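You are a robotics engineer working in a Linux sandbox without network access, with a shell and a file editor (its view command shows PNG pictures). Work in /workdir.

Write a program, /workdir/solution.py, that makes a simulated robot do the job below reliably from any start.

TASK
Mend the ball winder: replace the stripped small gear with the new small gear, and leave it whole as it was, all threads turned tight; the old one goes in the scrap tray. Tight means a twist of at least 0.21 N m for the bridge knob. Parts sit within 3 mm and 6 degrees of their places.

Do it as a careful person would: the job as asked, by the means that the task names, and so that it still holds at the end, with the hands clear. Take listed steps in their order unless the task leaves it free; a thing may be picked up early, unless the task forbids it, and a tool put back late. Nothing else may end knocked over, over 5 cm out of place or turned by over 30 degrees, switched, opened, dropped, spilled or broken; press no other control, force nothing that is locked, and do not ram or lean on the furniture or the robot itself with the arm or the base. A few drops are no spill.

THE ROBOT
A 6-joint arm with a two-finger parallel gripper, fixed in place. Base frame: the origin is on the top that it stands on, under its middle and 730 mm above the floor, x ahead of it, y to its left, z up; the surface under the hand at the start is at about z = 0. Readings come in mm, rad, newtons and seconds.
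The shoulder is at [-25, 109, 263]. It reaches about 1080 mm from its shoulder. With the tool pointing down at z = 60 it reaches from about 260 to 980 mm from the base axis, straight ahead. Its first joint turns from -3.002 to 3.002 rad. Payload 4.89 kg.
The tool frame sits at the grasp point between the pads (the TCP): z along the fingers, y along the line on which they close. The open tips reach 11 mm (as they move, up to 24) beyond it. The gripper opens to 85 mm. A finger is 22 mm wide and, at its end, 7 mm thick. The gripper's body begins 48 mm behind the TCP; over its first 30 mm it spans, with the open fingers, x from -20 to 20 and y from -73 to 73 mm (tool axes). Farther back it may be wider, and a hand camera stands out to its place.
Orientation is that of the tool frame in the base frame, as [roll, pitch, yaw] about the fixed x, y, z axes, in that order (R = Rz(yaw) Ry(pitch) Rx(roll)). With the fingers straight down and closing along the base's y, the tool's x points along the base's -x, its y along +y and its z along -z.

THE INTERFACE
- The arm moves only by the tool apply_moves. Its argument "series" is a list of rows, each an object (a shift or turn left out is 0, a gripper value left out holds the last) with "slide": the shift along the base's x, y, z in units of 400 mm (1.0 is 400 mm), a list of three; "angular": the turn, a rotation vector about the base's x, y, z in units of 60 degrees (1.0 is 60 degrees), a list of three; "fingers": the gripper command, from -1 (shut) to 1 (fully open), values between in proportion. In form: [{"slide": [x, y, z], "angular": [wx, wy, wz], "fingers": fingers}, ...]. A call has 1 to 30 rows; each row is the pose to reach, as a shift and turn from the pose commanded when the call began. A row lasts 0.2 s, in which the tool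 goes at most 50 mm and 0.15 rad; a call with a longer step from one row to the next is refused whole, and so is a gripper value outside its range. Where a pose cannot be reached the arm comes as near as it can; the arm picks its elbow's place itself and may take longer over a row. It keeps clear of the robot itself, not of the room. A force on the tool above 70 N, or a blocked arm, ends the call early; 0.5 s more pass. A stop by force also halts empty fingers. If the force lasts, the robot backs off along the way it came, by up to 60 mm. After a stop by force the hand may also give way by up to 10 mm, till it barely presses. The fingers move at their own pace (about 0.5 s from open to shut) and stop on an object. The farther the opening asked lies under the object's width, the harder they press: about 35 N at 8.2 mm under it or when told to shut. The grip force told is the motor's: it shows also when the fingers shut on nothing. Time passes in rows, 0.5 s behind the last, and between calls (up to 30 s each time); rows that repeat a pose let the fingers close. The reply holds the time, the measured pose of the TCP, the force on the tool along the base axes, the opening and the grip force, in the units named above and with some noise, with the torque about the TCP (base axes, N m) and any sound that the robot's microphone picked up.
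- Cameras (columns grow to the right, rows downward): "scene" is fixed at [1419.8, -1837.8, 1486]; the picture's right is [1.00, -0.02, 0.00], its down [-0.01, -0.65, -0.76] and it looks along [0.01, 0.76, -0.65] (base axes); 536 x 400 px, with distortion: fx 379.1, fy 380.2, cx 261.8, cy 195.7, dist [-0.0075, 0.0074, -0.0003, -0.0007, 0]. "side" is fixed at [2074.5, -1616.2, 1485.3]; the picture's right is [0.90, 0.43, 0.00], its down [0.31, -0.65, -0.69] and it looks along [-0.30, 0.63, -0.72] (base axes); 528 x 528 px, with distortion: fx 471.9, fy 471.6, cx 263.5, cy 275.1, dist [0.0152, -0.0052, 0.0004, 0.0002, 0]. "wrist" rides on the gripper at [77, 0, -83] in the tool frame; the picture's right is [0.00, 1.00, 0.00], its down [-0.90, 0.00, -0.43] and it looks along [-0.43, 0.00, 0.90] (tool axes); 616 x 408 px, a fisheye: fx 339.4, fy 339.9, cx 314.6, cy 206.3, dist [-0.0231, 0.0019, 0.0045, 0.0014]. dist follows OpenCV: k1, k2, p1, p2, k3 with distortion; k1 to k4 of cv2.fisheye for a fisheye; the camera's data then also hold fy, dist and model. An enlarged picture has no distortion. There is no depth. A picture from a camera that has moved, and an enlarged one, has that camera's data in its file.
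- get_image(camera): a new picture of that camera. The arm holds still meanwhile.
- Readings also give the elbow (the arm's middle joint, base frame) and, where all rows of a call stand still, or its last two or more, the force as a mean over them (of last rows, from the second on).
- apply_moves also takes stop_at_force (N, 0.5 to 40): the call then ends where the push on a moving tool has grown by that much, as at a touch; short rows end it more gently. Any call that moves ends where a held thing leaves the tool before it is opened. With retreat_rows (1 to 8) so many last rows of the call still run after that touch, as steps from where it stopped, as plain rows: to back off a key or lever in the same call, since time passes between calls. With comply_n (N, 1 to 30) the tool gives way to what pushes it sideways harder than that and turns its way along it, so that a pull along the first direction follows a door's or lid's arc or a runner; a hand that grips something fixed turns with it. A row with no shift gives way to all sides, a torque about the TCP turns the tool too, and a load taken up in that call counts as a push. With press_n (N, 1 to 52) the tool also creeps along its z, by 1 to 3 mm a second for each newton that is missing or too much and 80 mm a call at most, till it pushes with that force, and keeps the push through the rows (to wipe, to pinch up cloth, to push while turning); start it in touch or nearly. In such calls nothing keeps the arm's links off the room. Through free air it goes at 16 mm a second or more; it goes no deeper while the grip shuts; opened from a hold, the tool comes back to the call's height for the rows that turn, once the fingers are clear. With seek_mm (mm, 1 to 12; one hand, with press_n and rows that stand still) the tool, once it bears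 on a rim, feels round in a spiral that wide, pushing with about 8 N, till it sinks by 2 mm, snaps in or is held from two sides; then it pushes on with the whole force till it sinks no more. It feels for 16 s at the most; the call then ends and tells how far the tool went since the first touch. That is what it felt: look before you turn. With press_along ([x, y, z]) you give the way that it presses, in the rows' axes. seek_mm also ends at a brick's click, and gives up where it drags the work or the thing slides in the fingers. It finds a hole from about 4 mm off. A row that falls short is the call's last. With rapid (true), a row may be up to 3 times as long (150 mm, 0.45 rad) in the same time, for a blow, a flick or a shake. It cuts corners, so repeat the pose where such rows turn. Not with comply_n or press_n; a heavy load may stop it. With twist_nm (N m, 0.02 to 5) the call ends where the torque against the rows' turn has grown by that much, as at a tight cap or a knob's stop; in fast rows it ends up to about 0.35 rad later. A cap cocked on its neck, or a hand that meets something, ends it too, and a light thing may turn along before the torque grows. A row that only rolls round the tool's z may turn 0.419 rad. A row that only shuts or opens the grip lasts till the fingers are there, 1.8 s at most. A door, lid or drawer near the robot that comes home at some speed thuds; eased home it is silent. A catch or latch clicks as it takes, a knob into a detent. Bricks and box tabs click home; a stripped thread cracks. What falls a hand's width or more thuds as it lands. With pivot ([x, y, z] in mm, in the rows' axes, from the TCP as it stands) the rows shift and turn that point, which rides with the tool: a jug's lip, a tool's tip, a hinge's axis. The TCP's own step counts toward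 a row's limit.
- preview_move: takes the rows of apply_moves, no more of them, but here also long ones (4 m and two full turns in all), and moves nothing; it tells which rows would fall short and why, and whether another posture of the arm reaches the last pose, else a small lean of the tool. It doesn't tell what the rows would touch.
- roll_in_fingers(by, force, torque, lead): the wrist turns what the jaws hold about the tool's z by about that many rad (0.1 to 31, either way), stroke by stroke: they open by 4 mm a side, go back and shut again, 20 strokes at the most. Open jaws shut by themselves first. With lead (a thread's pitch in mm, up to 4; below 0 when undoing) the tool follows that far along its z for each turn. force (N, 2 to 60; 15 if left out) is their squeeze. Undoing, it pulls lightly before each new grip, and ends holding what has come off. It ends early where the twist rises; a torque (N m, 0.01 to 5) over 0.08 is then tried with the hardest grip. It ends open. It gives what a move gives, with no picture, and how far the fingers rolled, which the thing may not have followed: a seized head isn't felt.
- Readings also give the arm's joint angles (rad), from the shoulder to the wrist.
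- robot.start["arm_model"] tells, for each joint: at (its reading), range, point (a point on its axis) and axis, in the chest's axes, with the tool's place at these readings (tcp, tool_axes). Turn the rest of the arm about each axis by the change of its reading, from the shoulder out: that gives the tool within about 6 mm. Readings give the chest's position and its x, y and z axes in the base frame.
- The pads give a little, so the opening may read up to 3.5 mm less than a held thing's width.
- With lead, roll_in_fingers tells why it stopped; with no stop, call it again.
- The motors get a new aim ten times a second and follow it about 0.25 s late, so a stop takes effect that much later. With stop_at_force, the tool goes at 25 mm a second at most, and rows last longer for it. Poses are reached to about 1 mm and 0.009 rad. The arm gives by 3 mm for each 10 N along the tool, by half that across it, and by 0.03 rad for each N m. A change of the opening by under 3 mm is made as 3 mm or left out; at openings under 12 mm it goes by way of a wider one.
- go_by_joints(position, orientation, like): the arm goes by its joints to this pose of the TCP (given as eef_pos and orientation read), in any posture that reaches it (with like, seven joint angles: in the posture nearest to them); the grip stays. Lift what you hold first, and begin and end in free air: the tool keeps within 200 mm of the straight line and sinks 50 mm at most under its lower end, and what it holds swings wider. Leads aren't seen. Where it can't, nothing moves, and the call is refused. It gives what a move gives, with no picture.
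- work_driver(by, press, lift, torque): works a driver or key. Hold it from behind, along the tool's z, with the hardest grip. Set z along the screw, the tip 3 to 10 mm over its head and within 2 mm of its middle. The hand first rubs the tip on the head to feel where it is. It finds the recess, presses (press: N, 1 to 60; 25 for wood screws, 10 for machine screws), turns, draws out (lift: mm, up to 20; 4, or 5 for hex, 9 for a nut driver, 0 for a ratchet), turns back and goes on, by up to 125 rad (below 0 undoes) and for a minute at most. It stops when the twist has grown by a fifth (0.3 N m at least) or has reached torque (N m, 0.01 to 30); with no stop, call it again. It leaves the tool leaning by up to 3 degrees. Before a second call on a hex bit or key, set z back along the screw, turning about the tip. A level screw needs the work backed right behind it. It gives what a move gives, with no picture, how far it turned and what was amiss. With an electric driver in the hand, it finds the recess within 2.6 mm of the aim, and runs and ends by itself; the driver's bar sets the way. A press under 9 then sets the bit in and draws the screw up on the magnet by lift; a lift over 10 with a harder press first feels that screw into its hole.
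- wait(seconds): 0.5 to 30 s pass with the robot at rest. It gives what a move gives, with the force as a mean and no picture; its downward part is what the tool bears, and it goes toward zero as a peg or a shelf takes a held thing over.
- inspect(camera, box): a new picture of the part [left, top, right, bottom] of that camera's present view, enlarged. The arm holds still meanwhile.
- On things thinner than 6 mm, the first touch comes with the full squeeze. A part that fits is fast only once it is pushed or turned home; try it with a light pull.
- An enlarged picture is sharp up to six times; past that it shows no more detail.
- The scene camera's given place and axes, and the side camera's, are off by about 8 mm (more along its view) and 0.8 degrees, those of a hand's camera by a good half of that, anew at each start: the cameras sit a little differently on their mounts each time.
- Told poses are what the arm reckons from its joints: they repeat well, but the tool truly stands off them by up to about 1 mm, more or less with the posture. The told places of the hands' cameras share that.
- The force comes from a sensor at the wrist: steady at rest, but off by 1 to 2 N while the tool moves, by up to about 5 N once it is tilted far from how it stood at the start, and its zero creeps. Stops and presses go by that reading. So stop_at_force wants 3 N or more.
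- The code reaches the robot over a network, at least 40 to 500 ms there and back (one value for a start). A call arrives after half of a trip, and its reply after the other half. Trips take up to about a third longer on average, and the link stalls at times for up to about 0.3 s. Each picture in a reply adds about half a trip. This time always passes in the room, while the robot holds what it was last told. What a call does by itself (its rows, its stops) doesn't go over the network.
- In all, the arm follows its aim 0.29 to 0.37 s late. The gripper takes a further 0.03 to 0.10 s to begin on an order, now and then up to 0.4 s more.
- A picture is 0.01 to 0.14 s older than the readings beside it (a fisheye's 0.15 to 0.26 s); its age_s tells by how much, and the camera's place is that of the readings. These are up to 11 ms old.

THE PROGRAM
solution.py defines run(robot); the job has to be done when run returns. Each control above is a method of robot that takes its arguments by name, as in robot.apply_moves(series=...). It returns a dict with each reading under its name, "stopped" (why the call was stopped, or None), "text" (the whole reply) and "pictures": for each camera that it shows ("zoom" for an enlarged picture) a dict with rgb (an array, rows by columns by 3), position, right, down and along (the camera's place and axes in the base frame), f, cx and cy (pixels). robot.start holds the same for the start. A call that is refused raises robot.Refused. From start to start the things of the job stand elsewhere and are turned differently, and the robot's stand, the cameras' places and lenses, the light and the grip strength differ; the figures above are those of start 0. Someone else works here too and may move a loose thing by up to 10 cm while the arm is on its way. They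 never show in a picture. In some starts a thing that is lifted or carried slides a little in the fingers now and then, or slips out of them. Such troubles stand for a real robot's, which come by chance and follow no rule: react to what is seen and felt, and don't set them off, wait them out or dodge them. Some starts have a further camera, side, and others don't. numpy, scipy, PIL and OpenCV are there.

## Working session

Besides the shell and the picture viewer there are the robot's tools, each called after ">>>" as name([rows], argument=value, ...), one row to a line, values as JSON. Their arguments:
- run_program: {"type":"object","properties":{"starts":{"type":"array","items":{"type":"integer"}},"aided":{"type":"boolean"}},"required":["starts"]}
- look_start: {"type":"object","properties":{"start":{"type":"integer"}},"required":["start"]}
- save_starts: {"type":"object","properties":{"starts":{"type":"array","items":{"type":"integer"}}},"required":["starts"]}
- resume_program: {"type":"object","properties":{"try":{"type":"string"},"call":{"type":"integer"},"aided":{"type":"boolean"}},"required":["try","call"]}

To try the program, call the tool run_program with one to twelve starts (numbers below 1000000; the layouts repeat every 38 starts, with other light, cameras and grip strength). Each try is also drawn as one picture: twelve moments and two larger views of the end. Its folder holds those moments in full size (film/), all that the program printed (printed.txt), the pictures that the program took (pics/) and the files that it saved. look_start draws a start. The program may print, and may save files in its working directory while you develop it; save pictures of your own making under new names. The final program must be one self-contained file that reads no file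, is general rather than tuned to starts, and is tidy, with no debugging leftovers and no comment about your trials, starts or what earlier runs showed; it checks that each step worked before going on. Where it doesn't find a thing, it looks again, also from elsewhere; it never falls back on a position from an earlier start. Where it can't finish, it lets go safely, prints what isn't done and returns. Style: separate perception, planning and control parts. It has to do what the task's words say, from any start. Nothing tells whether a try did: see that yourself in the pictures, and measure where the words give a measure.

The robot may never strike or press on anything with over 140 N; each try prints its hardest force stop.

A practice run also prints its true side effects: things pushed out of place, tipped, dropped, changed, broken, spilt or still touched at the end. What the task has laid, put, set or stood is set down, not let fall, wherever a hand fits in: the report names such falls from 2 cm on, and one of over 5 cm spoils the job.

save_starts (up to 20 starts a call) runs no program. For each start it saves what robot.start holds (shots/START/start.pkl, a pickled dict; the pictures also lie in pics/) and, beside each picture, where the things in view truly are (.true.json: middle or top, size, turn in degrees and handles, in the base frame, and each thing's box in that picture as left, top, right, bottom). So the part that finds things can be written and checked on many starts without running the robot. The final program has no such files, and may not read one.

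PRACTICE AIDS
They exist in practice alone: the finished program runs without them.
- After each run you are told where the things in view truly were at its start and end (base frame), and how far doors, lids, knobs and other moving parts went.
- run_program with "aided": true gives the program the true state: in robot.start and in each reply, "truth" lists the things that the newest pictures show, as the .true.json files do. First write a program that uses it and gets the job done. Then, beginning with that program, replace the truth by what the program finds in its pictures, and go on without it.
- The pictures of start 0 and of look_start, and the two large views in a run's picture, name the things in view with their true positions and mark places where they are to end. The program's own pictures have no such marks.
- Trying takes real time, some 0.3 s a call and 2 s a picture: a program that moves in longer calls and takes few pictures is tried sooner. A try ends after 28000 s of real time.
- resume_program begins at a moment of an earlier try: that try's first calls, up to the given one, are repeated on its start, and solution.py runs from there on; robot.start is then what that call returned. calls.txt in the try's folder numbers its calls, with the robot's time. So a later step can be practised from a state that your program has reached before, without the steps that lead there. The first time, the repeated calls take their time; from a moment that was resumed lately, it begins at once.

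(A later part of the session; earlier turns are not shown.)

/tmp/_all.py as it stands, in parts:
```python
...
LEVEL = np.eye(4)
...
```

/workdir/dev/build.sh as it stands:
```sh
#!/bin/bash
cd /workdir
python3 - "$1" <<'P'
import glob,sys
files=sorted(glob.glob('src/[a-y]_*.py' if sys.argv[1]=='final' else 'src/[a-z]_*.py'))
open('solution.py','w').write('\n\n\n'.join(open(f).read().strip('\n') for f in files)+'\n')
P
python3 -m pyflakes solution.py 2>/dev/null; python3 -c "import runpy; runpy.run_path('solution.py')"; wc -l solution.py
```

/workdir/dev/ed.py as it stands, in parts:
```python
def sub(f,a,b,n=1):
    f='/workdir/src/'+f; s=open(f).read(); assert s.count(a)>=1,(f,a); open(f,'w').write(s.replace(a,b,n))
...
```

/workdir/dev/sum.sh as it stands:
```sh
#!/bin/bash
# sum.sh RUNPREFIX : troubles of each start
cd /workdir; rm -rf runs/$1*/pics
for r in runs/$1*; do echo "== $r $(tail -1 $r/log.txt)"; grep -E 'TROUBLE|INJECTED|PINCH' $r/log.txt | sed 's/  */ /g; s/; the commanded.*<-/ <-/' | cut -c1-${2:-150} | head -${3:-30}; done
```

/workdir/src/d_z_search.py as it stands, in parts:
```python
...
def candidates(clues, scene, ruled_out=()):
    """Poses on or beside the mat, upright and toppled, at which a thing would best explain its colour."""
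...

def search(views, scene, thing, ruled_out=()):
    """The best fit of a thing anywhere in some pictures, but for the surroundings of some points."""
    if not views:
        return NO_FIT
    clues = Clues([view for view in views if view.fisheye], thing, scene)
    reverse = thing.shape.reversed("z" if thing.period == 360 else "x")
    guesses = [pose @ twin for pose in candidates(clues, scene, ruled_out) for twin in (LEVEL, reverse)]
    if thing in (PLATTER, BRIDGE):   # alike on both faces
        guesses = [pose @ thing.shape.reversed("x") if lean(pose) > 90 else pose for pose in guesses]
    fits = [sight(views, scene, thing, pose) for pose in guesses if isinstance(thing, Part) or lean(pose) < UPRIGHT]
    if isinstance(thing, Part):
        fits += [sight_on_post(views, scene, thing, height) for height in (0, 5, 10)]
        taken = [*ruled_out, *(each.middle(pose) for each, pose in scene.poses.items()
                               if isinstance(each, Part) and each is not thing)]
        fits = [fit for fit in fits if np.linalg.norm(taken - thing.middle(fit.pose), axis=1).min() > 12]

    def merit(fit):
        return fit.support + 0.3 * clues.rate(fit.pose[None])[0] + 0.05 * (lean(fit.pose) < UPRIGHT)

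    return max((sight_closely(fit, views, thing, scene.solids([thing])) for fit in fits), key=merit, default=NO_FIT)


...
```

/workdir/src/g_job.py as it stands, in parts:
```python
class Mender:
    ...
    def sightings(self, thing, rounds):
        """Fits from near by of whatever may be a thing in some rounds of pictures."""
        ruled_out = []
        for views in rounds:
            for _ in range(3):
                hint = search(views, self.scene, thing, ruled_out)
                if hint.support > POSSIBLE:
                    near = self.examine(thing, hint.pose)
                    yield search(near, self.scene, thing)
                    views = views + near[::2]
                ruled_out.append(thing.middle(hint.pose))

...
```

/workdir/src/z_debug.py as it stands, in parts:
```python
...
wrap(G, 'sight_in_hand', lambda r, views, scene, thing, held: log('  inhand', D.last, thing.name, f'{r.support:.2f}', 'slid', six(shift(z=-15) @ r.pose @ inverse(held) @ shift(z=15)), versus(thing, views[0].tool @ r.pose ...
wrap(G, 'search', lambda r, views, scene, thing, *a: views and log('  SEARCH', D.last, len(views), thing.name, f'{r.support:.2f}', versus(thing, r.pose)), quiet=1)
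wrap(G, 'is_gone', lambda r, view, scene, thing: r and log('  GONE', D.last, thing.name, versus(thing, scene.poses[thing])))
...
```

View /tmp/m.png

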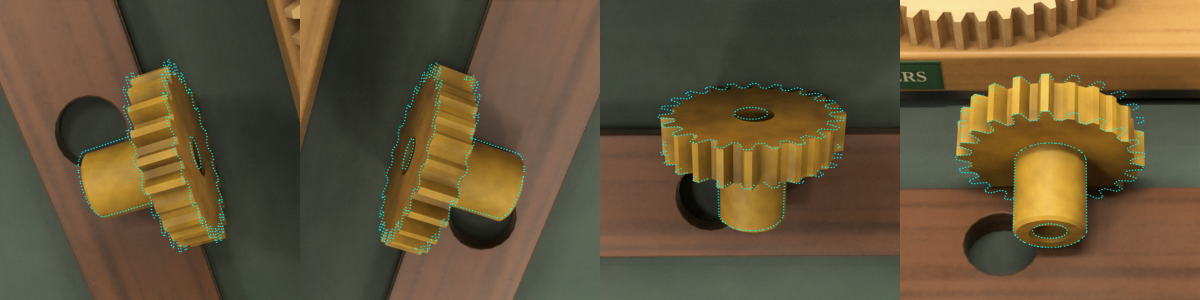

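```bash
cd /workdir; python3 - <<'E'
exec(open('dev/ed.py').read())
sub('d_z_search.py','def search(views, scene, thing, ruled_out=()):','def search(views, scene, thing, ruled_out=(), hunches=()):')
sub('d_z_search.py','''    guesses = [pose @ twin for pose in candidates(clues, scene, ruled_out) for twin in (LEVEL, reverse)]
''','''    guesses = [pose @ twin for pose in (*hunches, *candidates(clues, scene, ruled_out)) for twin in (LEVEL, reverse)]
''')
sub('g_job.py','yield search(near, self.scene, thing)','yield search(near, self.scene, thing, hunches=[hint.pose])')
sub('z_debug.py',"lambda r, views, scene, thing, *a: views and","lambda r, views, scene, thing, *a, **k: views and")
E
dev/build.sh; awk 'length > 120 {print FILENAME": "FNR": "length}' src/[a-y]_*.py
```

```text
1967 solution.py
```

>>> run_program(starts=[201,202,203,204,205,206,207,208,209,210,211,212], aided=false)

```text
start 201: the program ran to its end; ended at 1539 s after 648 calls; force stops 0; side effects: none; picture: runs/034_start201/film.png
truly, at the start (base frame, mm): wooden gear middle [265.0, 475.0, 58.0], turned 90.0 degrees; new small gear middle [389.0, 429.0, 27.0], turned -47.0 degrees; gear bridge middle [265.0, 436.0, 61.0], turned 90.0 degrees; platter middle [265.0, 380.0, 75.0], turned 90.0 degrees; winding cone middle [265.0, 380.0, 122.0], turned 90.0 degrees; bridge knob middle [265.0, 312.0, 75.0], turned 90.0 degrees; bridge knob middle [265.0, 560.0, 75.0], turned 90.0 degrees; winder crank middle [288.0, 475.0, 95.0], turned 90.0 degrees; end cap middle [265.0, 380.0, 174.0], turned 90.0 degrees; stripped small gear middle [265.0, 380.0, 52.0], turned 90.0 degrees; winder scrap top [370.0, 720.0, 13.0], turned 90.0 degrees; ball winder kit board middle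 [310.0, 430.0, 5.0], turned 90.0 degrees; ball winder base middle [265.0, 425.0, 93.0], turned 90.0 degrees
truly, at the end (base frame, mm): wooden gear middle [263.0, 475.0, 58.0], turned 89.0 degrees; new small gear middle [262.0, 380.0, 52.0], turned -41.0 degrees; gear bridge middle [262.0, 437.0, 61.0], turned 89.0 degrees; platter middle [261.0, 381.0, 75.0], turned 88.0 degrees; winding cone middle [262.0, 380.0, 122.0], turned 91.0 degrees; bridge knob middle [261.0, 312.0, 75.0], turned 43.0 degrees; bridge knob middle [263.0, 560.0, 75.0], turned 127.0 degrees; winder crank middle [286.0, 475.0, 95.0], turned 90.0 degrees; end cap middle [262.0, 380.0, 174.0], turned 90.0 degrees; stripped small gear middle [370.0, 722.0, 31.0], turned 75.0 degrees; winder scrap top [371.0, 721.0, 13.0], turned 90.0 degrees; ball winder base middle [262.0, 425.0, 93.0], turned 89.0 degrees; ball winder kit board middle [311.0, 431.0, 5.0], turned 90.0 degrees; ball winder leaflet middle [5.0, 431.0, 213.0], turned 89.0 degrees; scrap tray middle [371.0, 721.0, 23.0], turned 90.0 degrees
winding cone: it slipped from the fingers
The winder is mended.

start 202: the program ran to its end; ended at 1308 s after 613 calls; force stops 0; side effects: none; picture: runs/034_start202/film.png
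truly, at the start (base frame, mm): wooden gear middle [265.0, 525.0, 58.0], turned 90.0 degrees; new small gear middle [415.0, 210.0, 27.0], turned 42.0 degrees; gear bridge middle [265.0, 486.0, 61.0], turned 90.0 degrees; platter middle [265.0, 430.0, 75.0], turned 90.0 degrees; winding cone middle [265.0, 430.0, 122.0], turned 90.0 degrees; bridge knob middle [265.0, 362.0, 75.0], turned 90.0 degrees; bridge knob middle [265.0, 610.0, 75.0], turned 90.0 degrees; winder crank middle [288.0, 525.0, 95.0], turned 90.0 degrees; end cap middle [265.0, 430.0, 174.0], turned 90.0 degrees; stripped small gear middle [265.0, 430.0, 52.0], turned 90.0 degrees; winder scrap top [244.0, 707.0, 13.0], turned 173.0 degrees; ball winder leaflet middle [7.0, 480.0, 213.0], turned 90.0 degrees; ball winder base middle [265.0, 475.0, 93.0], turned 90.0 degrees; ball winder kit board middle [310.0, 480.0, 5.0], turned 90.0 degrees; scrap tray middle [244.0, 707.0, 23.0], turned 173.0 degrees
truly, at the end (base frame, mm): wooden gear middle [263.0, 525.0, 58.0], turned 90.0 degrees; new small gear middle [263.0, 430.0, 52.0], turned 40.0 degrees; gear bridge middle [263.0, 486.0, 61.0], turned 90.0 degrees; platter middle [263.0, 430.0, 75.0], turned 90.0 degrees; winding cone middle [263.0, 430.0, 122.0], turned 90.0 degrees; bridge knob middle [262.0, 362.0, 75.0], turned 128.0 degrees; bridge knob middle [264.0, 610.0, 75.0], turned 122.0 degrees; winder crank middle [286.0, 525.0, 95.0], turned 90.0 degrees; end cap middle [263.0, 430.0, 174.0], turned 89.0 degrees; stripped small gear middle [245.0, 708.0, 31.0], turned 90.0 degrees; winder scrap top [245.0, 708.0, 13.0], turned 173.0 degrees; ball winder base middle [263.0, 475.0, 93.0], turned 90.0 degrees; ball winder kit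 board middle [311.0, 481.0, 5.0], turned 90.0 degrees; ball winder leaflet middle [7.0, 480.0, 213.0], turned 90.0 degrees; scrap tray middle [245.0, 708.0, 23.0], turned 173.0 degrees
The winder is mended.

start 203: the program ran to its end; ended at 1406 s after 614 calls; force stops 0; side effects: none; picture: runs/034_start203/film.png
truly, at the start (base frame, mm): wooden gear middle [264.0, 475.0, 58.0], turned 90.0 degrees; new small gear middle [410.0, 220.0, 27.0], turned 100.0 degrees; gear bridge middle [264.0, 436.0, 61.0], turned 90.0 degrees; platter middle [264.0, 380.0, 75.0], turned 90.0 degrees; winding cone middle [264.0, 380.0, 122.0], turned 90.0 degrees; bridge knob middle [264.0, 312.0, 75.0], turned 90.0 degrees; bridge knob middle [264.0, 560.0, 75.0], turned 90.0 degrees; winder crank middle [287.0, 475.0, 95.0], turned 90.0 degrees; end cap middle [264.0, 380.0, 174.0], turned 90.0 degrees; stripped small gear middle [264.0, 380.0, 52.0], turned 90.0 degrees; winder scrap top [369.0, 720.0, 13.0], turned 90.0 degrees
truly, at the end (base frame, mm): wooden gear middle [263.0, 474.0, 58.0], turned 89.0 degrees; new small gear middle [262.0, 379.0, 52.0], turned 106.0 degrees; gear bridge middle [263.0, 435.0, 61.0], turned 89.0 degrees; platter middle [263.0, 378.0, 75.0], turned 88.0 degrees; winding cone middle [263.0, 378.0, 122.0], turned 90.0 degrees; bridge knob middle [262.0, 311.0, 75.0], turned 130.0 degrees; bridge knob middle [264.0, 559.0, 75.0], turned 172.0 degrees; winder crank middle [286.0, 474.0, 95.0], turned 89.0 degrees; end cap middle [262.0, 379.0, 174.0], turned 90.0 degrees; stripped small gear middle [370.0, 721.0, 31.0], turned 75.0 degrees; winder scrap top [370.0, 721.0, 13.0], turned 90.0 degrees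; ball winder base middle [263.0, 424.0, 93.0], turned 89.0 degrees; ball winder kit board middle [310.0, 431.0, 5.0], turned 90.0 degrees; ball winder leaflet middle [6.0, 430.0, 213.0], turned 90.0 degrees; scrap tray middle [370.0, 721.0, 23.0], turned 90.0 degrees
The winder is mended.

start 204: the program ran to its end; ended at 1276 s after 614 calls; force stops 0; side effects: none; picture: runs/034_start204/film.png
truly, at the start (base frame, mm): wooden gear middle [215.0, 575.0, 58.0], turned 90.0 degrees; new small gear middle [321.0, 190.0, 27.0], turned -50.0 degrees; gear bridge middle [215.0, 536.0, 61.0], turned 90.0 degrees; platter middle [215.0, 480.0, 75.0], turned 90.0 degrees; winding cone middle [215.0, 480.0, 122.0], turned 90.0 degrees; bridge knob middle [215.0, 412.0, 75.0], turned 90.0 degrees; bridge knob middle [215.0, 660.0, 75.0], turned 90.0 degrees; winder crank middle [238.0, 575.0, 95.0], turned 90.0 degrees; end cap middle [215.0, 480.0, 174.0], turned 90.0 degrees; stripped small gear middle [215.0, 480.0, 52.0], turned 90.0 degrees; winder scrap top [320.0, 820.0, 13.0], turned 90.0 degrees; ball winder leaflet middle [-43.0, 530.0, 213.0], turned 90.0 degrees; ball winder base middle [215.0, 525.0, 93.0], turned 90.0 degrees; ball winder kit board middle [260.0, 530.0, 5.0], turned 90.0 degrees
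truly, at the end (base frame, mm): wooden gear middle [214.0, 574.0, 58.0], turned 90.0 degrees; new small gear middle [214.0, 479.0, 52.0], turned -58.0 degrees; gear bridge middle [214.0, 535.0, 61.0], turned 90.0 degrees; platter middle [214.0, 478.0, 75.0], turned 90.0 degrees; winding cone middle [213.0, 479.0, 122.0], turned 90.0 degrees; bridge knob middle [213.0, 410.0, 75.0], turned 129.0 degrees; bridge knob middle [215.0, 658.0, 75.0], turned 134.0 degrees; winder crank middle [237.0, 574.0, 95.0], turned 90.0 degrees; end cap middle [213.0, 478.0, 174.0], turned 89.0 degrees; stripped small gear middle [320.0, 821.0, 31.0], turned 50.0 degrees; winder scrap top [321.0, 820.0, 13.0], turned 90.0 degrees; ball winder base middle [214.0, 523.0, 93.0], turned 90.0 degrees; ball winder kit board middle [260.0, 530.0, 5.0], turned 90.0 degrees; ball winder leaflet middle [-43.0, 530.0, 213.0], turned 90.0 degrees; scrap tray middle [321.0, 820.0, 23.0], turned 90.0 degrees
The winder is mended.

start 205: the program ran to its end; ended at 1235 s after 612 calls; force stops 0; side effects: none; picture: runs/034_start205/film.png
truly, at the start (base frame, mm): wooden gear middle [265.0, 525.0, 58.0], turned 90.0 degrees; new small gear middle [462.0, 250.0, 27.0], turned 110.0 degrees; gear bridge middle [265.0, 486.0, 61.0], turned 90.0 degrees; platter middle [265.0, 430.0, 75.0], turned 90.0 degrees; winding cone middle [265.0, 430.0, 122.0], turned 90.0 degrees; bridge knob middle [265.0, 362.0, 75.0], turned 90.0 degrees; bridge knob middle [265.0, 610.0, 75.0], turned 90.0 degrees; winder crank middle [288.0, 525.0, 95.0], turned 90.0 degrees; end cap middle [265.0, 430.0, 174.0], turned 90.0 degrees; stripped small gear middle [265.0, 430.0, 52.0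], turned 90.0 degrees; ball winder leaflet middle [7.0, 480.0, 213.0], turned 90.0 degrees; ball winder base middle [265.0, 475.0, 93.0], turned 90.0 degrees; ball winder kit board middle [310.0, 480.0, 5.0], turned 90.0 degrees
truly, at the end (base frame, mm): wooden gear middle [263.0, 525.0, 58.0], turned 89.0 degrees; new small gear middle [262.0, 430.0, 52.0], turned 106.0 degrees; gear bridge middle [262.0, 486.0, 61.0], turned 89.0 degrees; platter middle [262.0, 429.0, 75.0], turned 88.0 degrees; winding cone middle [262.0, 430.0, 122.0], turned 90.0 degrees; bridge knob middle [261.0, 362.0, 75.0], turned 127.0 degrees; bridge knob middle [264.0, 610.0, 75.0], turned 132.0 degrees; winder crank middle [286.0, 524.0, 95.0], turned 90.0 degrees; end cap middle [262.0, 430.0, 174.0], turned 88.0 degrees; stripped small gear middle [372.0, 770.0, 31.0], turned 50.0 degrees; winder scrap top [371.0, 771.0, 13.0], turned 90.0 degrees; ball winder base middle [262.0, 475.0, 93.0], turned 89.0 degrees; ball winder kit board middle [311.0, 481.0, 5.0], turned 90.0 degrees; ball winder leaflet middle [7.0, 480.0, 213.0], turned 90.0 degrees; scrap tray middle [371.0, 771.0, 23.0], turned 90.0 degrees
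The winder is mended.

start 206: the program ran to its end; ended at 1399 s after 613 calls; force stops 0; side effects: none; picture: runs/034_start206/film.png
truly, at the start (base frame, mm): wooden gear middle [265.0, 525.0, 58.0], turned 90.0 degrees; new small gear middle [305.0, 228.0, 27.0], turned -136.0 degrees; gear bridge middle [265.0, 486.0, 61.0], turned 90.0 degrees; platter middle [265.0, 430.0, 75.0], turned 90.0 degrees; winding cone middle [265.0, 430.0, 122.0], turned 90.0 degrees; bridge knob middle [265.0, 362.0, 75.0], turned 90.0 degrees; bridge knob middle [265.0, 610.0, 75.0], turned 90.0 degrees; winder crank middle [288.0, 525.0, 95.0], turned 90.0 degrees; end cap middle [265.0, 430.0, 174.0], turned 90.0 degrees; stripped small gear middle [265.0, 430.0, 52.0], turned 90.0 degrees; winder scrap top [370.0, 770.0, 13.0], turned 90.0 degrees; ball winder leaflet middle [5.0, 482.0, 213.0], turned 90.0 degrees; ball winder base middle [265.0, 475.0, 93.0], turned 90.0 degrees
truly, at the end (base frame, mm): wooden gear middle [264.0, 524.0, 58.0], turned 90.0 degrees; new small gear middle [264.0, 429.0, 52.0], turned -140.0 degrees; gear bridge middle [264.0, 484.0, 61.0], turned 90.0 degrees; platter middle [264.0, 429.0, 75.0], turned 89.0 degrees; winding cone middle [264.0, 429.0, 122.0], turned 90.0 degrees; bridge knob middle [263.0, 361.0, 75.0], turned 137.0 degrees; bridge knob middle [265.0, 609.0, 75.0], turned 177.0 degrees; winder crank middle [287.0, 524.0, 95.0], turned 90.0 degrees; end cap middle [264.0, 429.0, 174.0], turned 90.0 degrees; stripped small gear middle [371.0, 770.0, 31.0], turned 50.0 degrees; winder scrap top [371.0, 770.0, 13.0], turned 90.0 degrees; ball winder base middle [264.0, 474.0, 93.0],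 turned 90.0 degrees; ball winder kit board middle [311.0, 480.0, 5.0], turned 90.0 degrees; ball winder leaflet middle [5.0, 482.0, 213.0], turned 90.0 degrees; scrap tray middle [371.0, 770.0, 23.0], turned 90.0 degrees
The winder is mended.

start 207: the program ran to its end; ended at 1437 s after 627 calls; force stops 0; side effects: none; picture: runs/034_start207/film.png
truly, at the start (base frame, mm): wooden gear middle [265.0, 575.0, 58.0], turned 90.0 degrees; new small gear middle [434.0, 471.0, 27.0], turned -37.0 degrees; gear bridge middle [265.0, 536.0, 61.0], turned 90.0 degrees; platter middle [265.0, 480.0, 75.0], turned 90.0 degrees; winding cone middle [265.0, 480.0, 122.0], turned 90.0 degrees; bridge knob middle [265.0, 412.0, 75.0], turned 90.0 degrees; bridge knob middle [265.0, 660.0, 75.0], turned 90.0 degrees; winder crank middle [288.0, 575.0, 95.0], turned 90.0 degrees; end cap middle [265.0, 480.0, 174.0], turned 90.0 degrees; winder scrap top [370.0, 820.0, 13.0], turned 90.0 degrees; ball winder base middle [265.0, 525.0, 93.0], turned 90.0 degrees; ball winder kit board middle [310.0, 530.0, 5.0], turned 90.0 degrees; ball winder leaflet middle [7.0, 530.0, 213.0], turned 90.0 degrees
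truly, at the end (base frame, mm): wooden gear middle [264.0, 574.0, 58.0], turned 90.0 degrees; new small gear middle [264.0, 479.0, 52.0], turned -41.0 degrees; gear bridge middle [265.0, 535.0, 61.0], turned 90.0 degrees; platter middle [265.0, 479.0, 75.0], turned 91.0 degrees; winding cone middle [264.0, 479.0, 122.0], turned 89.0 degrees; bridge knob middle [264.0, 411.0, 75.0], turned 138.0 degrees; bridge knob middle [265.0, 659.0, 75.0], turned -176.0 degrees; winder crank middle [288.0, 574.0, 95.0], turned 90.0 degrees; end cap middle [264.0, 479.0, 174.0], turned 82.0 degrees; stripped small gear middle [371.0, 820.0, 31.0], turned 50.0 degrees; winder scrap top [371.0, 820.0, 13.0], turned 90.0 degrees; ball winder base middle [264.0, 524.0, 93.0], turned 90.0 degrees; ball winder kit board middle [310.0, 530.0, 5.0], turned 90.0 degrees; ball winder leaflet middle [7.0, 530.0, 213.0], turned 90.0 degrees; scrap tray middle [371.0, 820.0, 23.0], turned 90.0 degrees
The winder is mended.

start 208: the program ran to its end; ended at 1300 s after 653 calls; force stops 0; side effects: none; picture: runs/034_start208/film.png
truly, at the start (base frame, mm): wooden gear middle [215.0, 575.0, 58.0], turned 90.0 degrees; new small gear middle [403.0, 378.0, 27.0], turned -127.0 degrees; gear bridge middle [215.0, 536.0, 61.0], turned 90.0 degrees; platter middle [215.0, 480.0, 75.0], turned 90.0 degrees; winding cone middle [215.0, 480.0, 122.0], turned 90.0 degrees; bridge knob middle [215.0, 412.0, 75.0], turned 90.0 degrees; bridge knob middle [215.0, 660.0, 75.0], turned 90.0 degrees; winder crank middle [238.0, 575.0, 95.0], turned 90.0 degrees; end cap middle [215.0, 480.0, 174.0], turned 90.0 degrees; stripped small gear middle [215.0, 480.0, 52.0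], turned 90.0 degrees; winder scrap top [320.0, 820.0, 13.0], turned 90.0 degrees; ball winder leaflet middle [-43.0, 530.0, 213.0], turned 90.0 degrees
truly, at the end (base frame, mm): wooden gear middle [215.0, 575.0, 58.0], turned 90.0 degrees; new small gear middle [215.0, 480.0, 52.0], turned -123.0 degrees; gear bridge middle [215.0, 536.0, 61.0], turned 90.0 degrees; platter middle [216.0, 481.0, 75.0], turned 91.0 degrees; winding cone middle [215.0, 480.0, 122.0], turned 90.0 degrees; bridge knob middle [215.0, 412.0, 75.0], turned -173.0 degrees; bridge knob middle [215.0, 660.0, 75.0], turned -178.0 degrees; winder crank middle [238.0, 575.0, 95.0], turned 90.0 degrees; end cap middle [215.0, 480.0, 174.0], turned 90.0 degrees; stripped small gear middle [321.0, 821.0, 31.0], turned 50.0 degrees; winder scrap top [321.0, 821.0, 13.0], turned 90.0 degrees; ball winder base middle [215.0, 525.0, 93.0], turned 90.0 degrees; ball winder kit board middle [261.0, 530.0, 5.0], turned 90.0 degrees; ball winder leaflet middle [-43.0, 530.0, 213.0], turned 90.0 degrees; scrap tray middle [321.0, 821.0, 23.0], turned 90.0 degrees
platter: it has to be set down and taken anew
The winder is mended.

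start 209: the program ran to its end; ended at 1249 s after 621 calls; force stops 0; side effects: none; picture: runs/034_start209/film.png
truly, at the start (base frame, mm): wooden gear middle [265.0, 525.0, 58.0], turned 90.0 degrees; new small gear middle [264.0, 251.0, 27.0], turned -39.0 degrees; gear bridge middle [265.0, 486.0, 61.0], turned 90.0 degrees; platter middle [265.0, 430.0, 75.0], turned 90.0 degrees; winding cone middle [265.0, 430.0, 122.0], turned 90.0 degrees; bridge knob middle [265.0, 362.0, 75.0], turned 90.0 degrees; bridge knob middle [265.0, 610.0, 75.0], turned 90.0 degrees; winder crank middle [288.0, 525.0, 95.0], turned 90.0 degrees; end cap middle [265.0, 430.0, 174.0], turned 90.0 degrees; stripped small gear middle [265.0, 430.0, 52.0], turned 90.0 degrees; winder scrap top [370.0, 770.0, 13.0], turned 90.0 degrees; ball winder leaflet middle [7.0, 480.0, 213.0], turned 90.0 degrees; ball winder base middle [265.0, 475.0, 93.0], turned 90.0 degrees
truly, at the end (base frame, mm): wooden gear middle [264.0, 524.0, 58.0], turned 90.0 degrees; new small gear middle [264.0, 430.0, 52.0], turned -41.0 degrees; gear bridge middle [264.0, 486.0, 61.0], turned 90.0 degrees; platter middle [263.0, 430.0, 75.0], turned 90.0 degrees; winding cone middle [264.0, 429.0, 122.0], turned 90.0 degrees; bridge knob middle [263.0, 362.0, 75.0], turned -177.0 degrees; bridge knob middle [265.0, 610.0, 75.0], turned 180.0 degrees; winder crank middle [287.0, 524.0, 95.0], turned 90.0 degrees; end cap middle [264.0, 430.0, 174.0], turned 89.0 degrees; stripped small gear middle [370.0, 770.0, 31.0], turned 50.0 degrees; winder scrap top [370.0, 770.0, 13.0], turned 90.0 degrees; ball winder base middle [264.0, 475.0, 93.0], turned 90.0 degrees; ball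 winder kit board middle [310.0, 480.0, 5.0], turned 90.0 degrees; ball winder leaflet middle [7.0, 480.0, 213.0], turned 90.0 degrees; scrap tray middle [370.0, 770.0, 23.0], turned 90.0 degrees
The winder is mended.

start 210: the program ran to its end; ended at 1400 s after 653 calls; force stops 0; side effects: none; picture: runs/034_start210/film.png
truly, at the start (base frame, mm): wooden gear middle [265.0, 525.0, 58.0], turned 90.0 degrees; new small gear middle [300.0, 234.0, 27.0], turned -59.0 degrees; gear bridge middle [265.0, 486.0, 61.0], turned 90.0 degrees; platter middle [265.0, 430.0, 75.0], turned 90.0 degrees; winding cone middle [265.0, 430.0, 122.0], turned 90.0 degrees; bridge knob middle [265.0, 362.0, 75.0], turned 90.0 degrees; bridge knob middle [265.0, 610.0, 75.0], turned 90.0 degrees; winder crank middle [288.0, 525.0, 95.0], turned 90.0 degrees; end cap middle [265.0, 430.0, 174.0], turned 90.0 degrees; stripped small gear middle [265.0, 430.0, 52.0], turned 90.0 degrees; winder scrap top [370.0, 770.0, 13.0], turned 90.0 degrees
truly, at the end (base frame, mm): wooden gear middle [263.0, 524.0, 58.0], turned 89.0 degrees; new small gear middle [263.0, 429.0, 52.0], turned -58.0 degrees; gear bridge middle [263.0, 485.0, 61.0], turned 89.0 degrees; platter middle [262.0, 429.0, 75.0], turned 79.0 degrees; winding cone middle [263.0, 429.0, 122.0], turned 90.0 degrees; bridge knob middle [262.0, 361.0, 75.0], turned 138.0 degrees; bridge knob middle [265.0, 609.0, 75.0], turned 112.0 degrees; winder crank middle [286.0, 523.0, 95.0], turned 89.0 degrees; end cap middle [263.0, 429.0, 174.0], turned 90.0 degrees; stripped small gear middle [370.0, 770.0, 31.0], turned 50.0 degrees; winder scrap top [370.0, 770.0, 13.0], turned 90.0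 degrees; ball winder base middle [263.0, 474.0, 93.0], turned 89.0 degrees; ball winder kit board middle [310.0, 480.0, 5.0], turned 90.0 degrees; ball winder leaflet middle [7.0, 480.0, 213.0], turned 90.0 degrees; scrap tray middle [370.0, 770.0, 23.0], turned 90.0 degrees
platter: it slipped from the fingers
The winder is mended.

start 211: the program ran to its end; ended at 1251 s after 647 calls; force stops 0; side effects: none; picture: runs/034_start211/film.png
truly, at the start (base frame, mm): wooden gear middle [265.0, 525.0, 58.0], turned 90.0 degrees; new small gear middle [435.0, 379.0, 27.0], turned 24.0 degrees; gear bridge middle [265.0, 486.0, 61.0], turned 90.0 degrees; platter middle [265.0, 430.0, 75.0], turned 90.0 degrees; winding cone middle [265.0, 430.0, 122.0], turned 90.0 degrees; bridge knob middle [265.0, 362.0, 75.0], turned 90.0 degrees; bridge knob middle [265.0, 610.0, 75.0], turned 90.0 degrees; winder crank middle [288.0, 525.0, 95.0], turned 90.0 degrees; end cap middle [265.0, 430.0, 174.0], turned 90.0 degrees; stripped small gear middle [265.0, 430.0, 52.0], turned 90.0 degrees; winder scrap top [370.0, 770.0, 13.0], turned 90.0 degrees; ball winder leaflet middle [7.0, 480.0, 213.0], turned 90.0 degrees; ball winder base middle [265.0, 475.0, 93.0], turned 90.0 degrees; ball winder kit board middle [310.0, 480.0, 5.0], turned 90.0 degrees
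truly, at the end (base frame, mm): wooden gear middle [264.0, 524.0, 58.0], turned 89.0 degrees; new small gear middle [264.0, 429.0, 52.0], turned 24.0 degrees; gear bridge middle [265.0, 485.0, 61.0], turned 90.0 degrees; platter middle [264.0, 429.0, 75.0], turned 102.0 degrees; winding cone middle [264.0, 429.0, 122.0], turned 90.0 degrees; bridge knob middle [263.0, 361.0, 75.0], turned 139.0 degrees; bridge knob middle [265.0, 609.0, 75.0], turned 178.0 degrees; winder crank middle [287.0, 524.0, 95.0], turned 89.0 degrees; end cap middle [264.0, 429.0, 174.0], turned 91.0 degrees; stripped small gear middle [371.0, 770.0, 31.0], turned 50.0 degrees; winder scrap top [371.0, 770.0, 13.0], turned 90.0 degrees; ball winder base middle [264.0, 474.0, 93.0], turned 89.0 degrees; ball winder kit board middle [311.0, 480.0, 5.0], turned 90.0 degrees; ball winder leaflet middle [7.0, 480.0, 213.0], turned 90.0 degrees; scrap tray middle [371.0, 770.0, 23.0], turned 90.0 degrees
left bridge knob: it slipped from the fingers
The winder is mended.

start 212: the program ran to its end; ended at 1271 s after 628 calls; force stops 0; side effects: none; picture: runs/034_start212/film.png
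truly, at the start (base frame, mm): wooden gear middle [265.0, 525.0, 58.0], turned 90.0 degrees; new small gear middle [451.0, 204.0, 27.0], turned -115.0 degrees; gear bridge middle [265.0, 486.0, 61.0], turned 90.0 degrees; platter middle [265.0, 430.0, 75.0], turned 90.0 degrees; winding cone middle [265.0, 430.0, 122.0], turned 90.0 degrees; bridge knob middle [265.0, 362.0, 75.0], turned 90.0 degrees; bridge knob middle [265.0, 610.0, 75.0], turned 90.0 degrees; winder crank middle [288.0, 525.0, 95.0], turned 90.0 degrees; end cap middle [265.0, 430.0, 174.0], turned 90.0 degrees; stripped small gear middle [265.0, 430.0, 52.0], turned 90.0 degrees; winder scrap top [370.0, 770.0, 13.0], turned 90.0 degrees; ball winder base middle [265.0, 475.0, 93.0], turned 90.0 degrees; ball winder leaflet middle [7.0, 480.0, 213.0], turned 90.0 degrees; ball winder kit board middle [310.0, 480.0, 5.0], turned 90.0 degrees
truly, at the end (base frame, mm): wooden gear middle [264.0, 523.0, 58.0], turned 90.0 degrees; new small gear middle [263.0, 428.0, 52.0], turned -123.0 degrees; gear bridge middle [264.0, 483.0, 61.0], turned 89.0 degrees; platter middle [264.0, 429.0, 75.0], turned 90.0 degrees; winding cone middle [264.0, 428.0, 122.0], turned 91.0 degrees; bridge knob middle [263.0, 360.0, 75.0], turned 127.0 degrees; bridge knob middle [265.0, 608.0, 75.0], turned 125.0 degrees; winder crank middle [287.0, 523.0, 95.0], turned 90.0 degrees; end cap middle [263.0, 428.0, 174.0], turned 90.0 degrees; stripped small gear middle [371.0, 770.0, 31.0], turned 50.0 degrees; winder scrap top [370.0, 770.0, 13.0], turned 90.0 degrees; ball winder base middle [263.0, 473.0, 93.0], turned 90.0 degrees; ball winder kit board middle [310.0, 480.0, 5.0], turned 90.0 degrees; ball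 winder leaflet middle [7.0, 480.0, 213.0], turned 90.0 degrees; scrap tray middle [370.0, 770.0, 23.0], turned 90.0 degrees
The winder is mended.
```

```bash
cd /workdir && dev/sum.sh 034 2>&1 | tail -30; cat dev/build.sh; dev/build.sh final; wc -l solution.py; python -m pyflakes solution.py; df -h /workdir | tail -1
```

```text
== runs/034_start201 [648 1538s] cpu 95.872315265
[577 1393s] TROUBLE it slipped from the fingers <- put_on/line_up/travel/fly/follow/run/call
== runs/034_start202 [613 1308s] cpu 88.866498429
== runs/034_start203 [614 1406s] cpu 87.970564788
== runs/034_start204 [614 1276s] cpu 88.413654407
== runs/034_start205 [612 1235s] cpu 81.382550566
== runs/034_start206 [613 1398s] cpu 95.428842285
== runs/034_start207 [627 1437s] cpu 99.45841807000001
== runs/034_start208 [653 1299s] cpu 97.73903041
[551 1129s] grasp platter [187.7 763.8 26.5] [0. 0.] w 57.453144527163566 rest lean 0 PINCH
[563 1146s] TROUBLE it has to be set down and taken anew <- <module>/run/run/move/put_on/line_up/aim
== runs/034_start209 [621 1249s] cpu 90.397779641
== runs/034_start210 [653 1399s] cpu 90.112995838
[92 192s] TROUBLE it slipped from the fingers <- run/move/park/travel/creep/run/call
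== runs/034_start211 [647 1251s] cpu 98.162514047
[253 482s] TROUBLE it slipped from the fingers <- move/park/travel/fly/follow/run/call
== runs/034_start212 [628 1271s] cpu 113.27476962
#!/bin/bash
cd /workdir
python3 - "$1" <<'P'
import glob,sys
files=sorted(glob.glob('src/[a-y]_*.py' if sys.argv[1]=='final' else 'src/[a-z]_*.py'))
open('solution.py','w').write('\n\n\n'.join(open(f).read().strip('\n') for f in files)+'\n')
P
python3 -m pyflakes solution.py 2>/dev/null; python3 -c "import runpy; runpy.run_path('solution.py')"; wc -l solution.py
1881 solution.py
1881 solution.py
/dev/vda        252G  3.8G   78G   5% /
python3.13: No module named pyflakes
```

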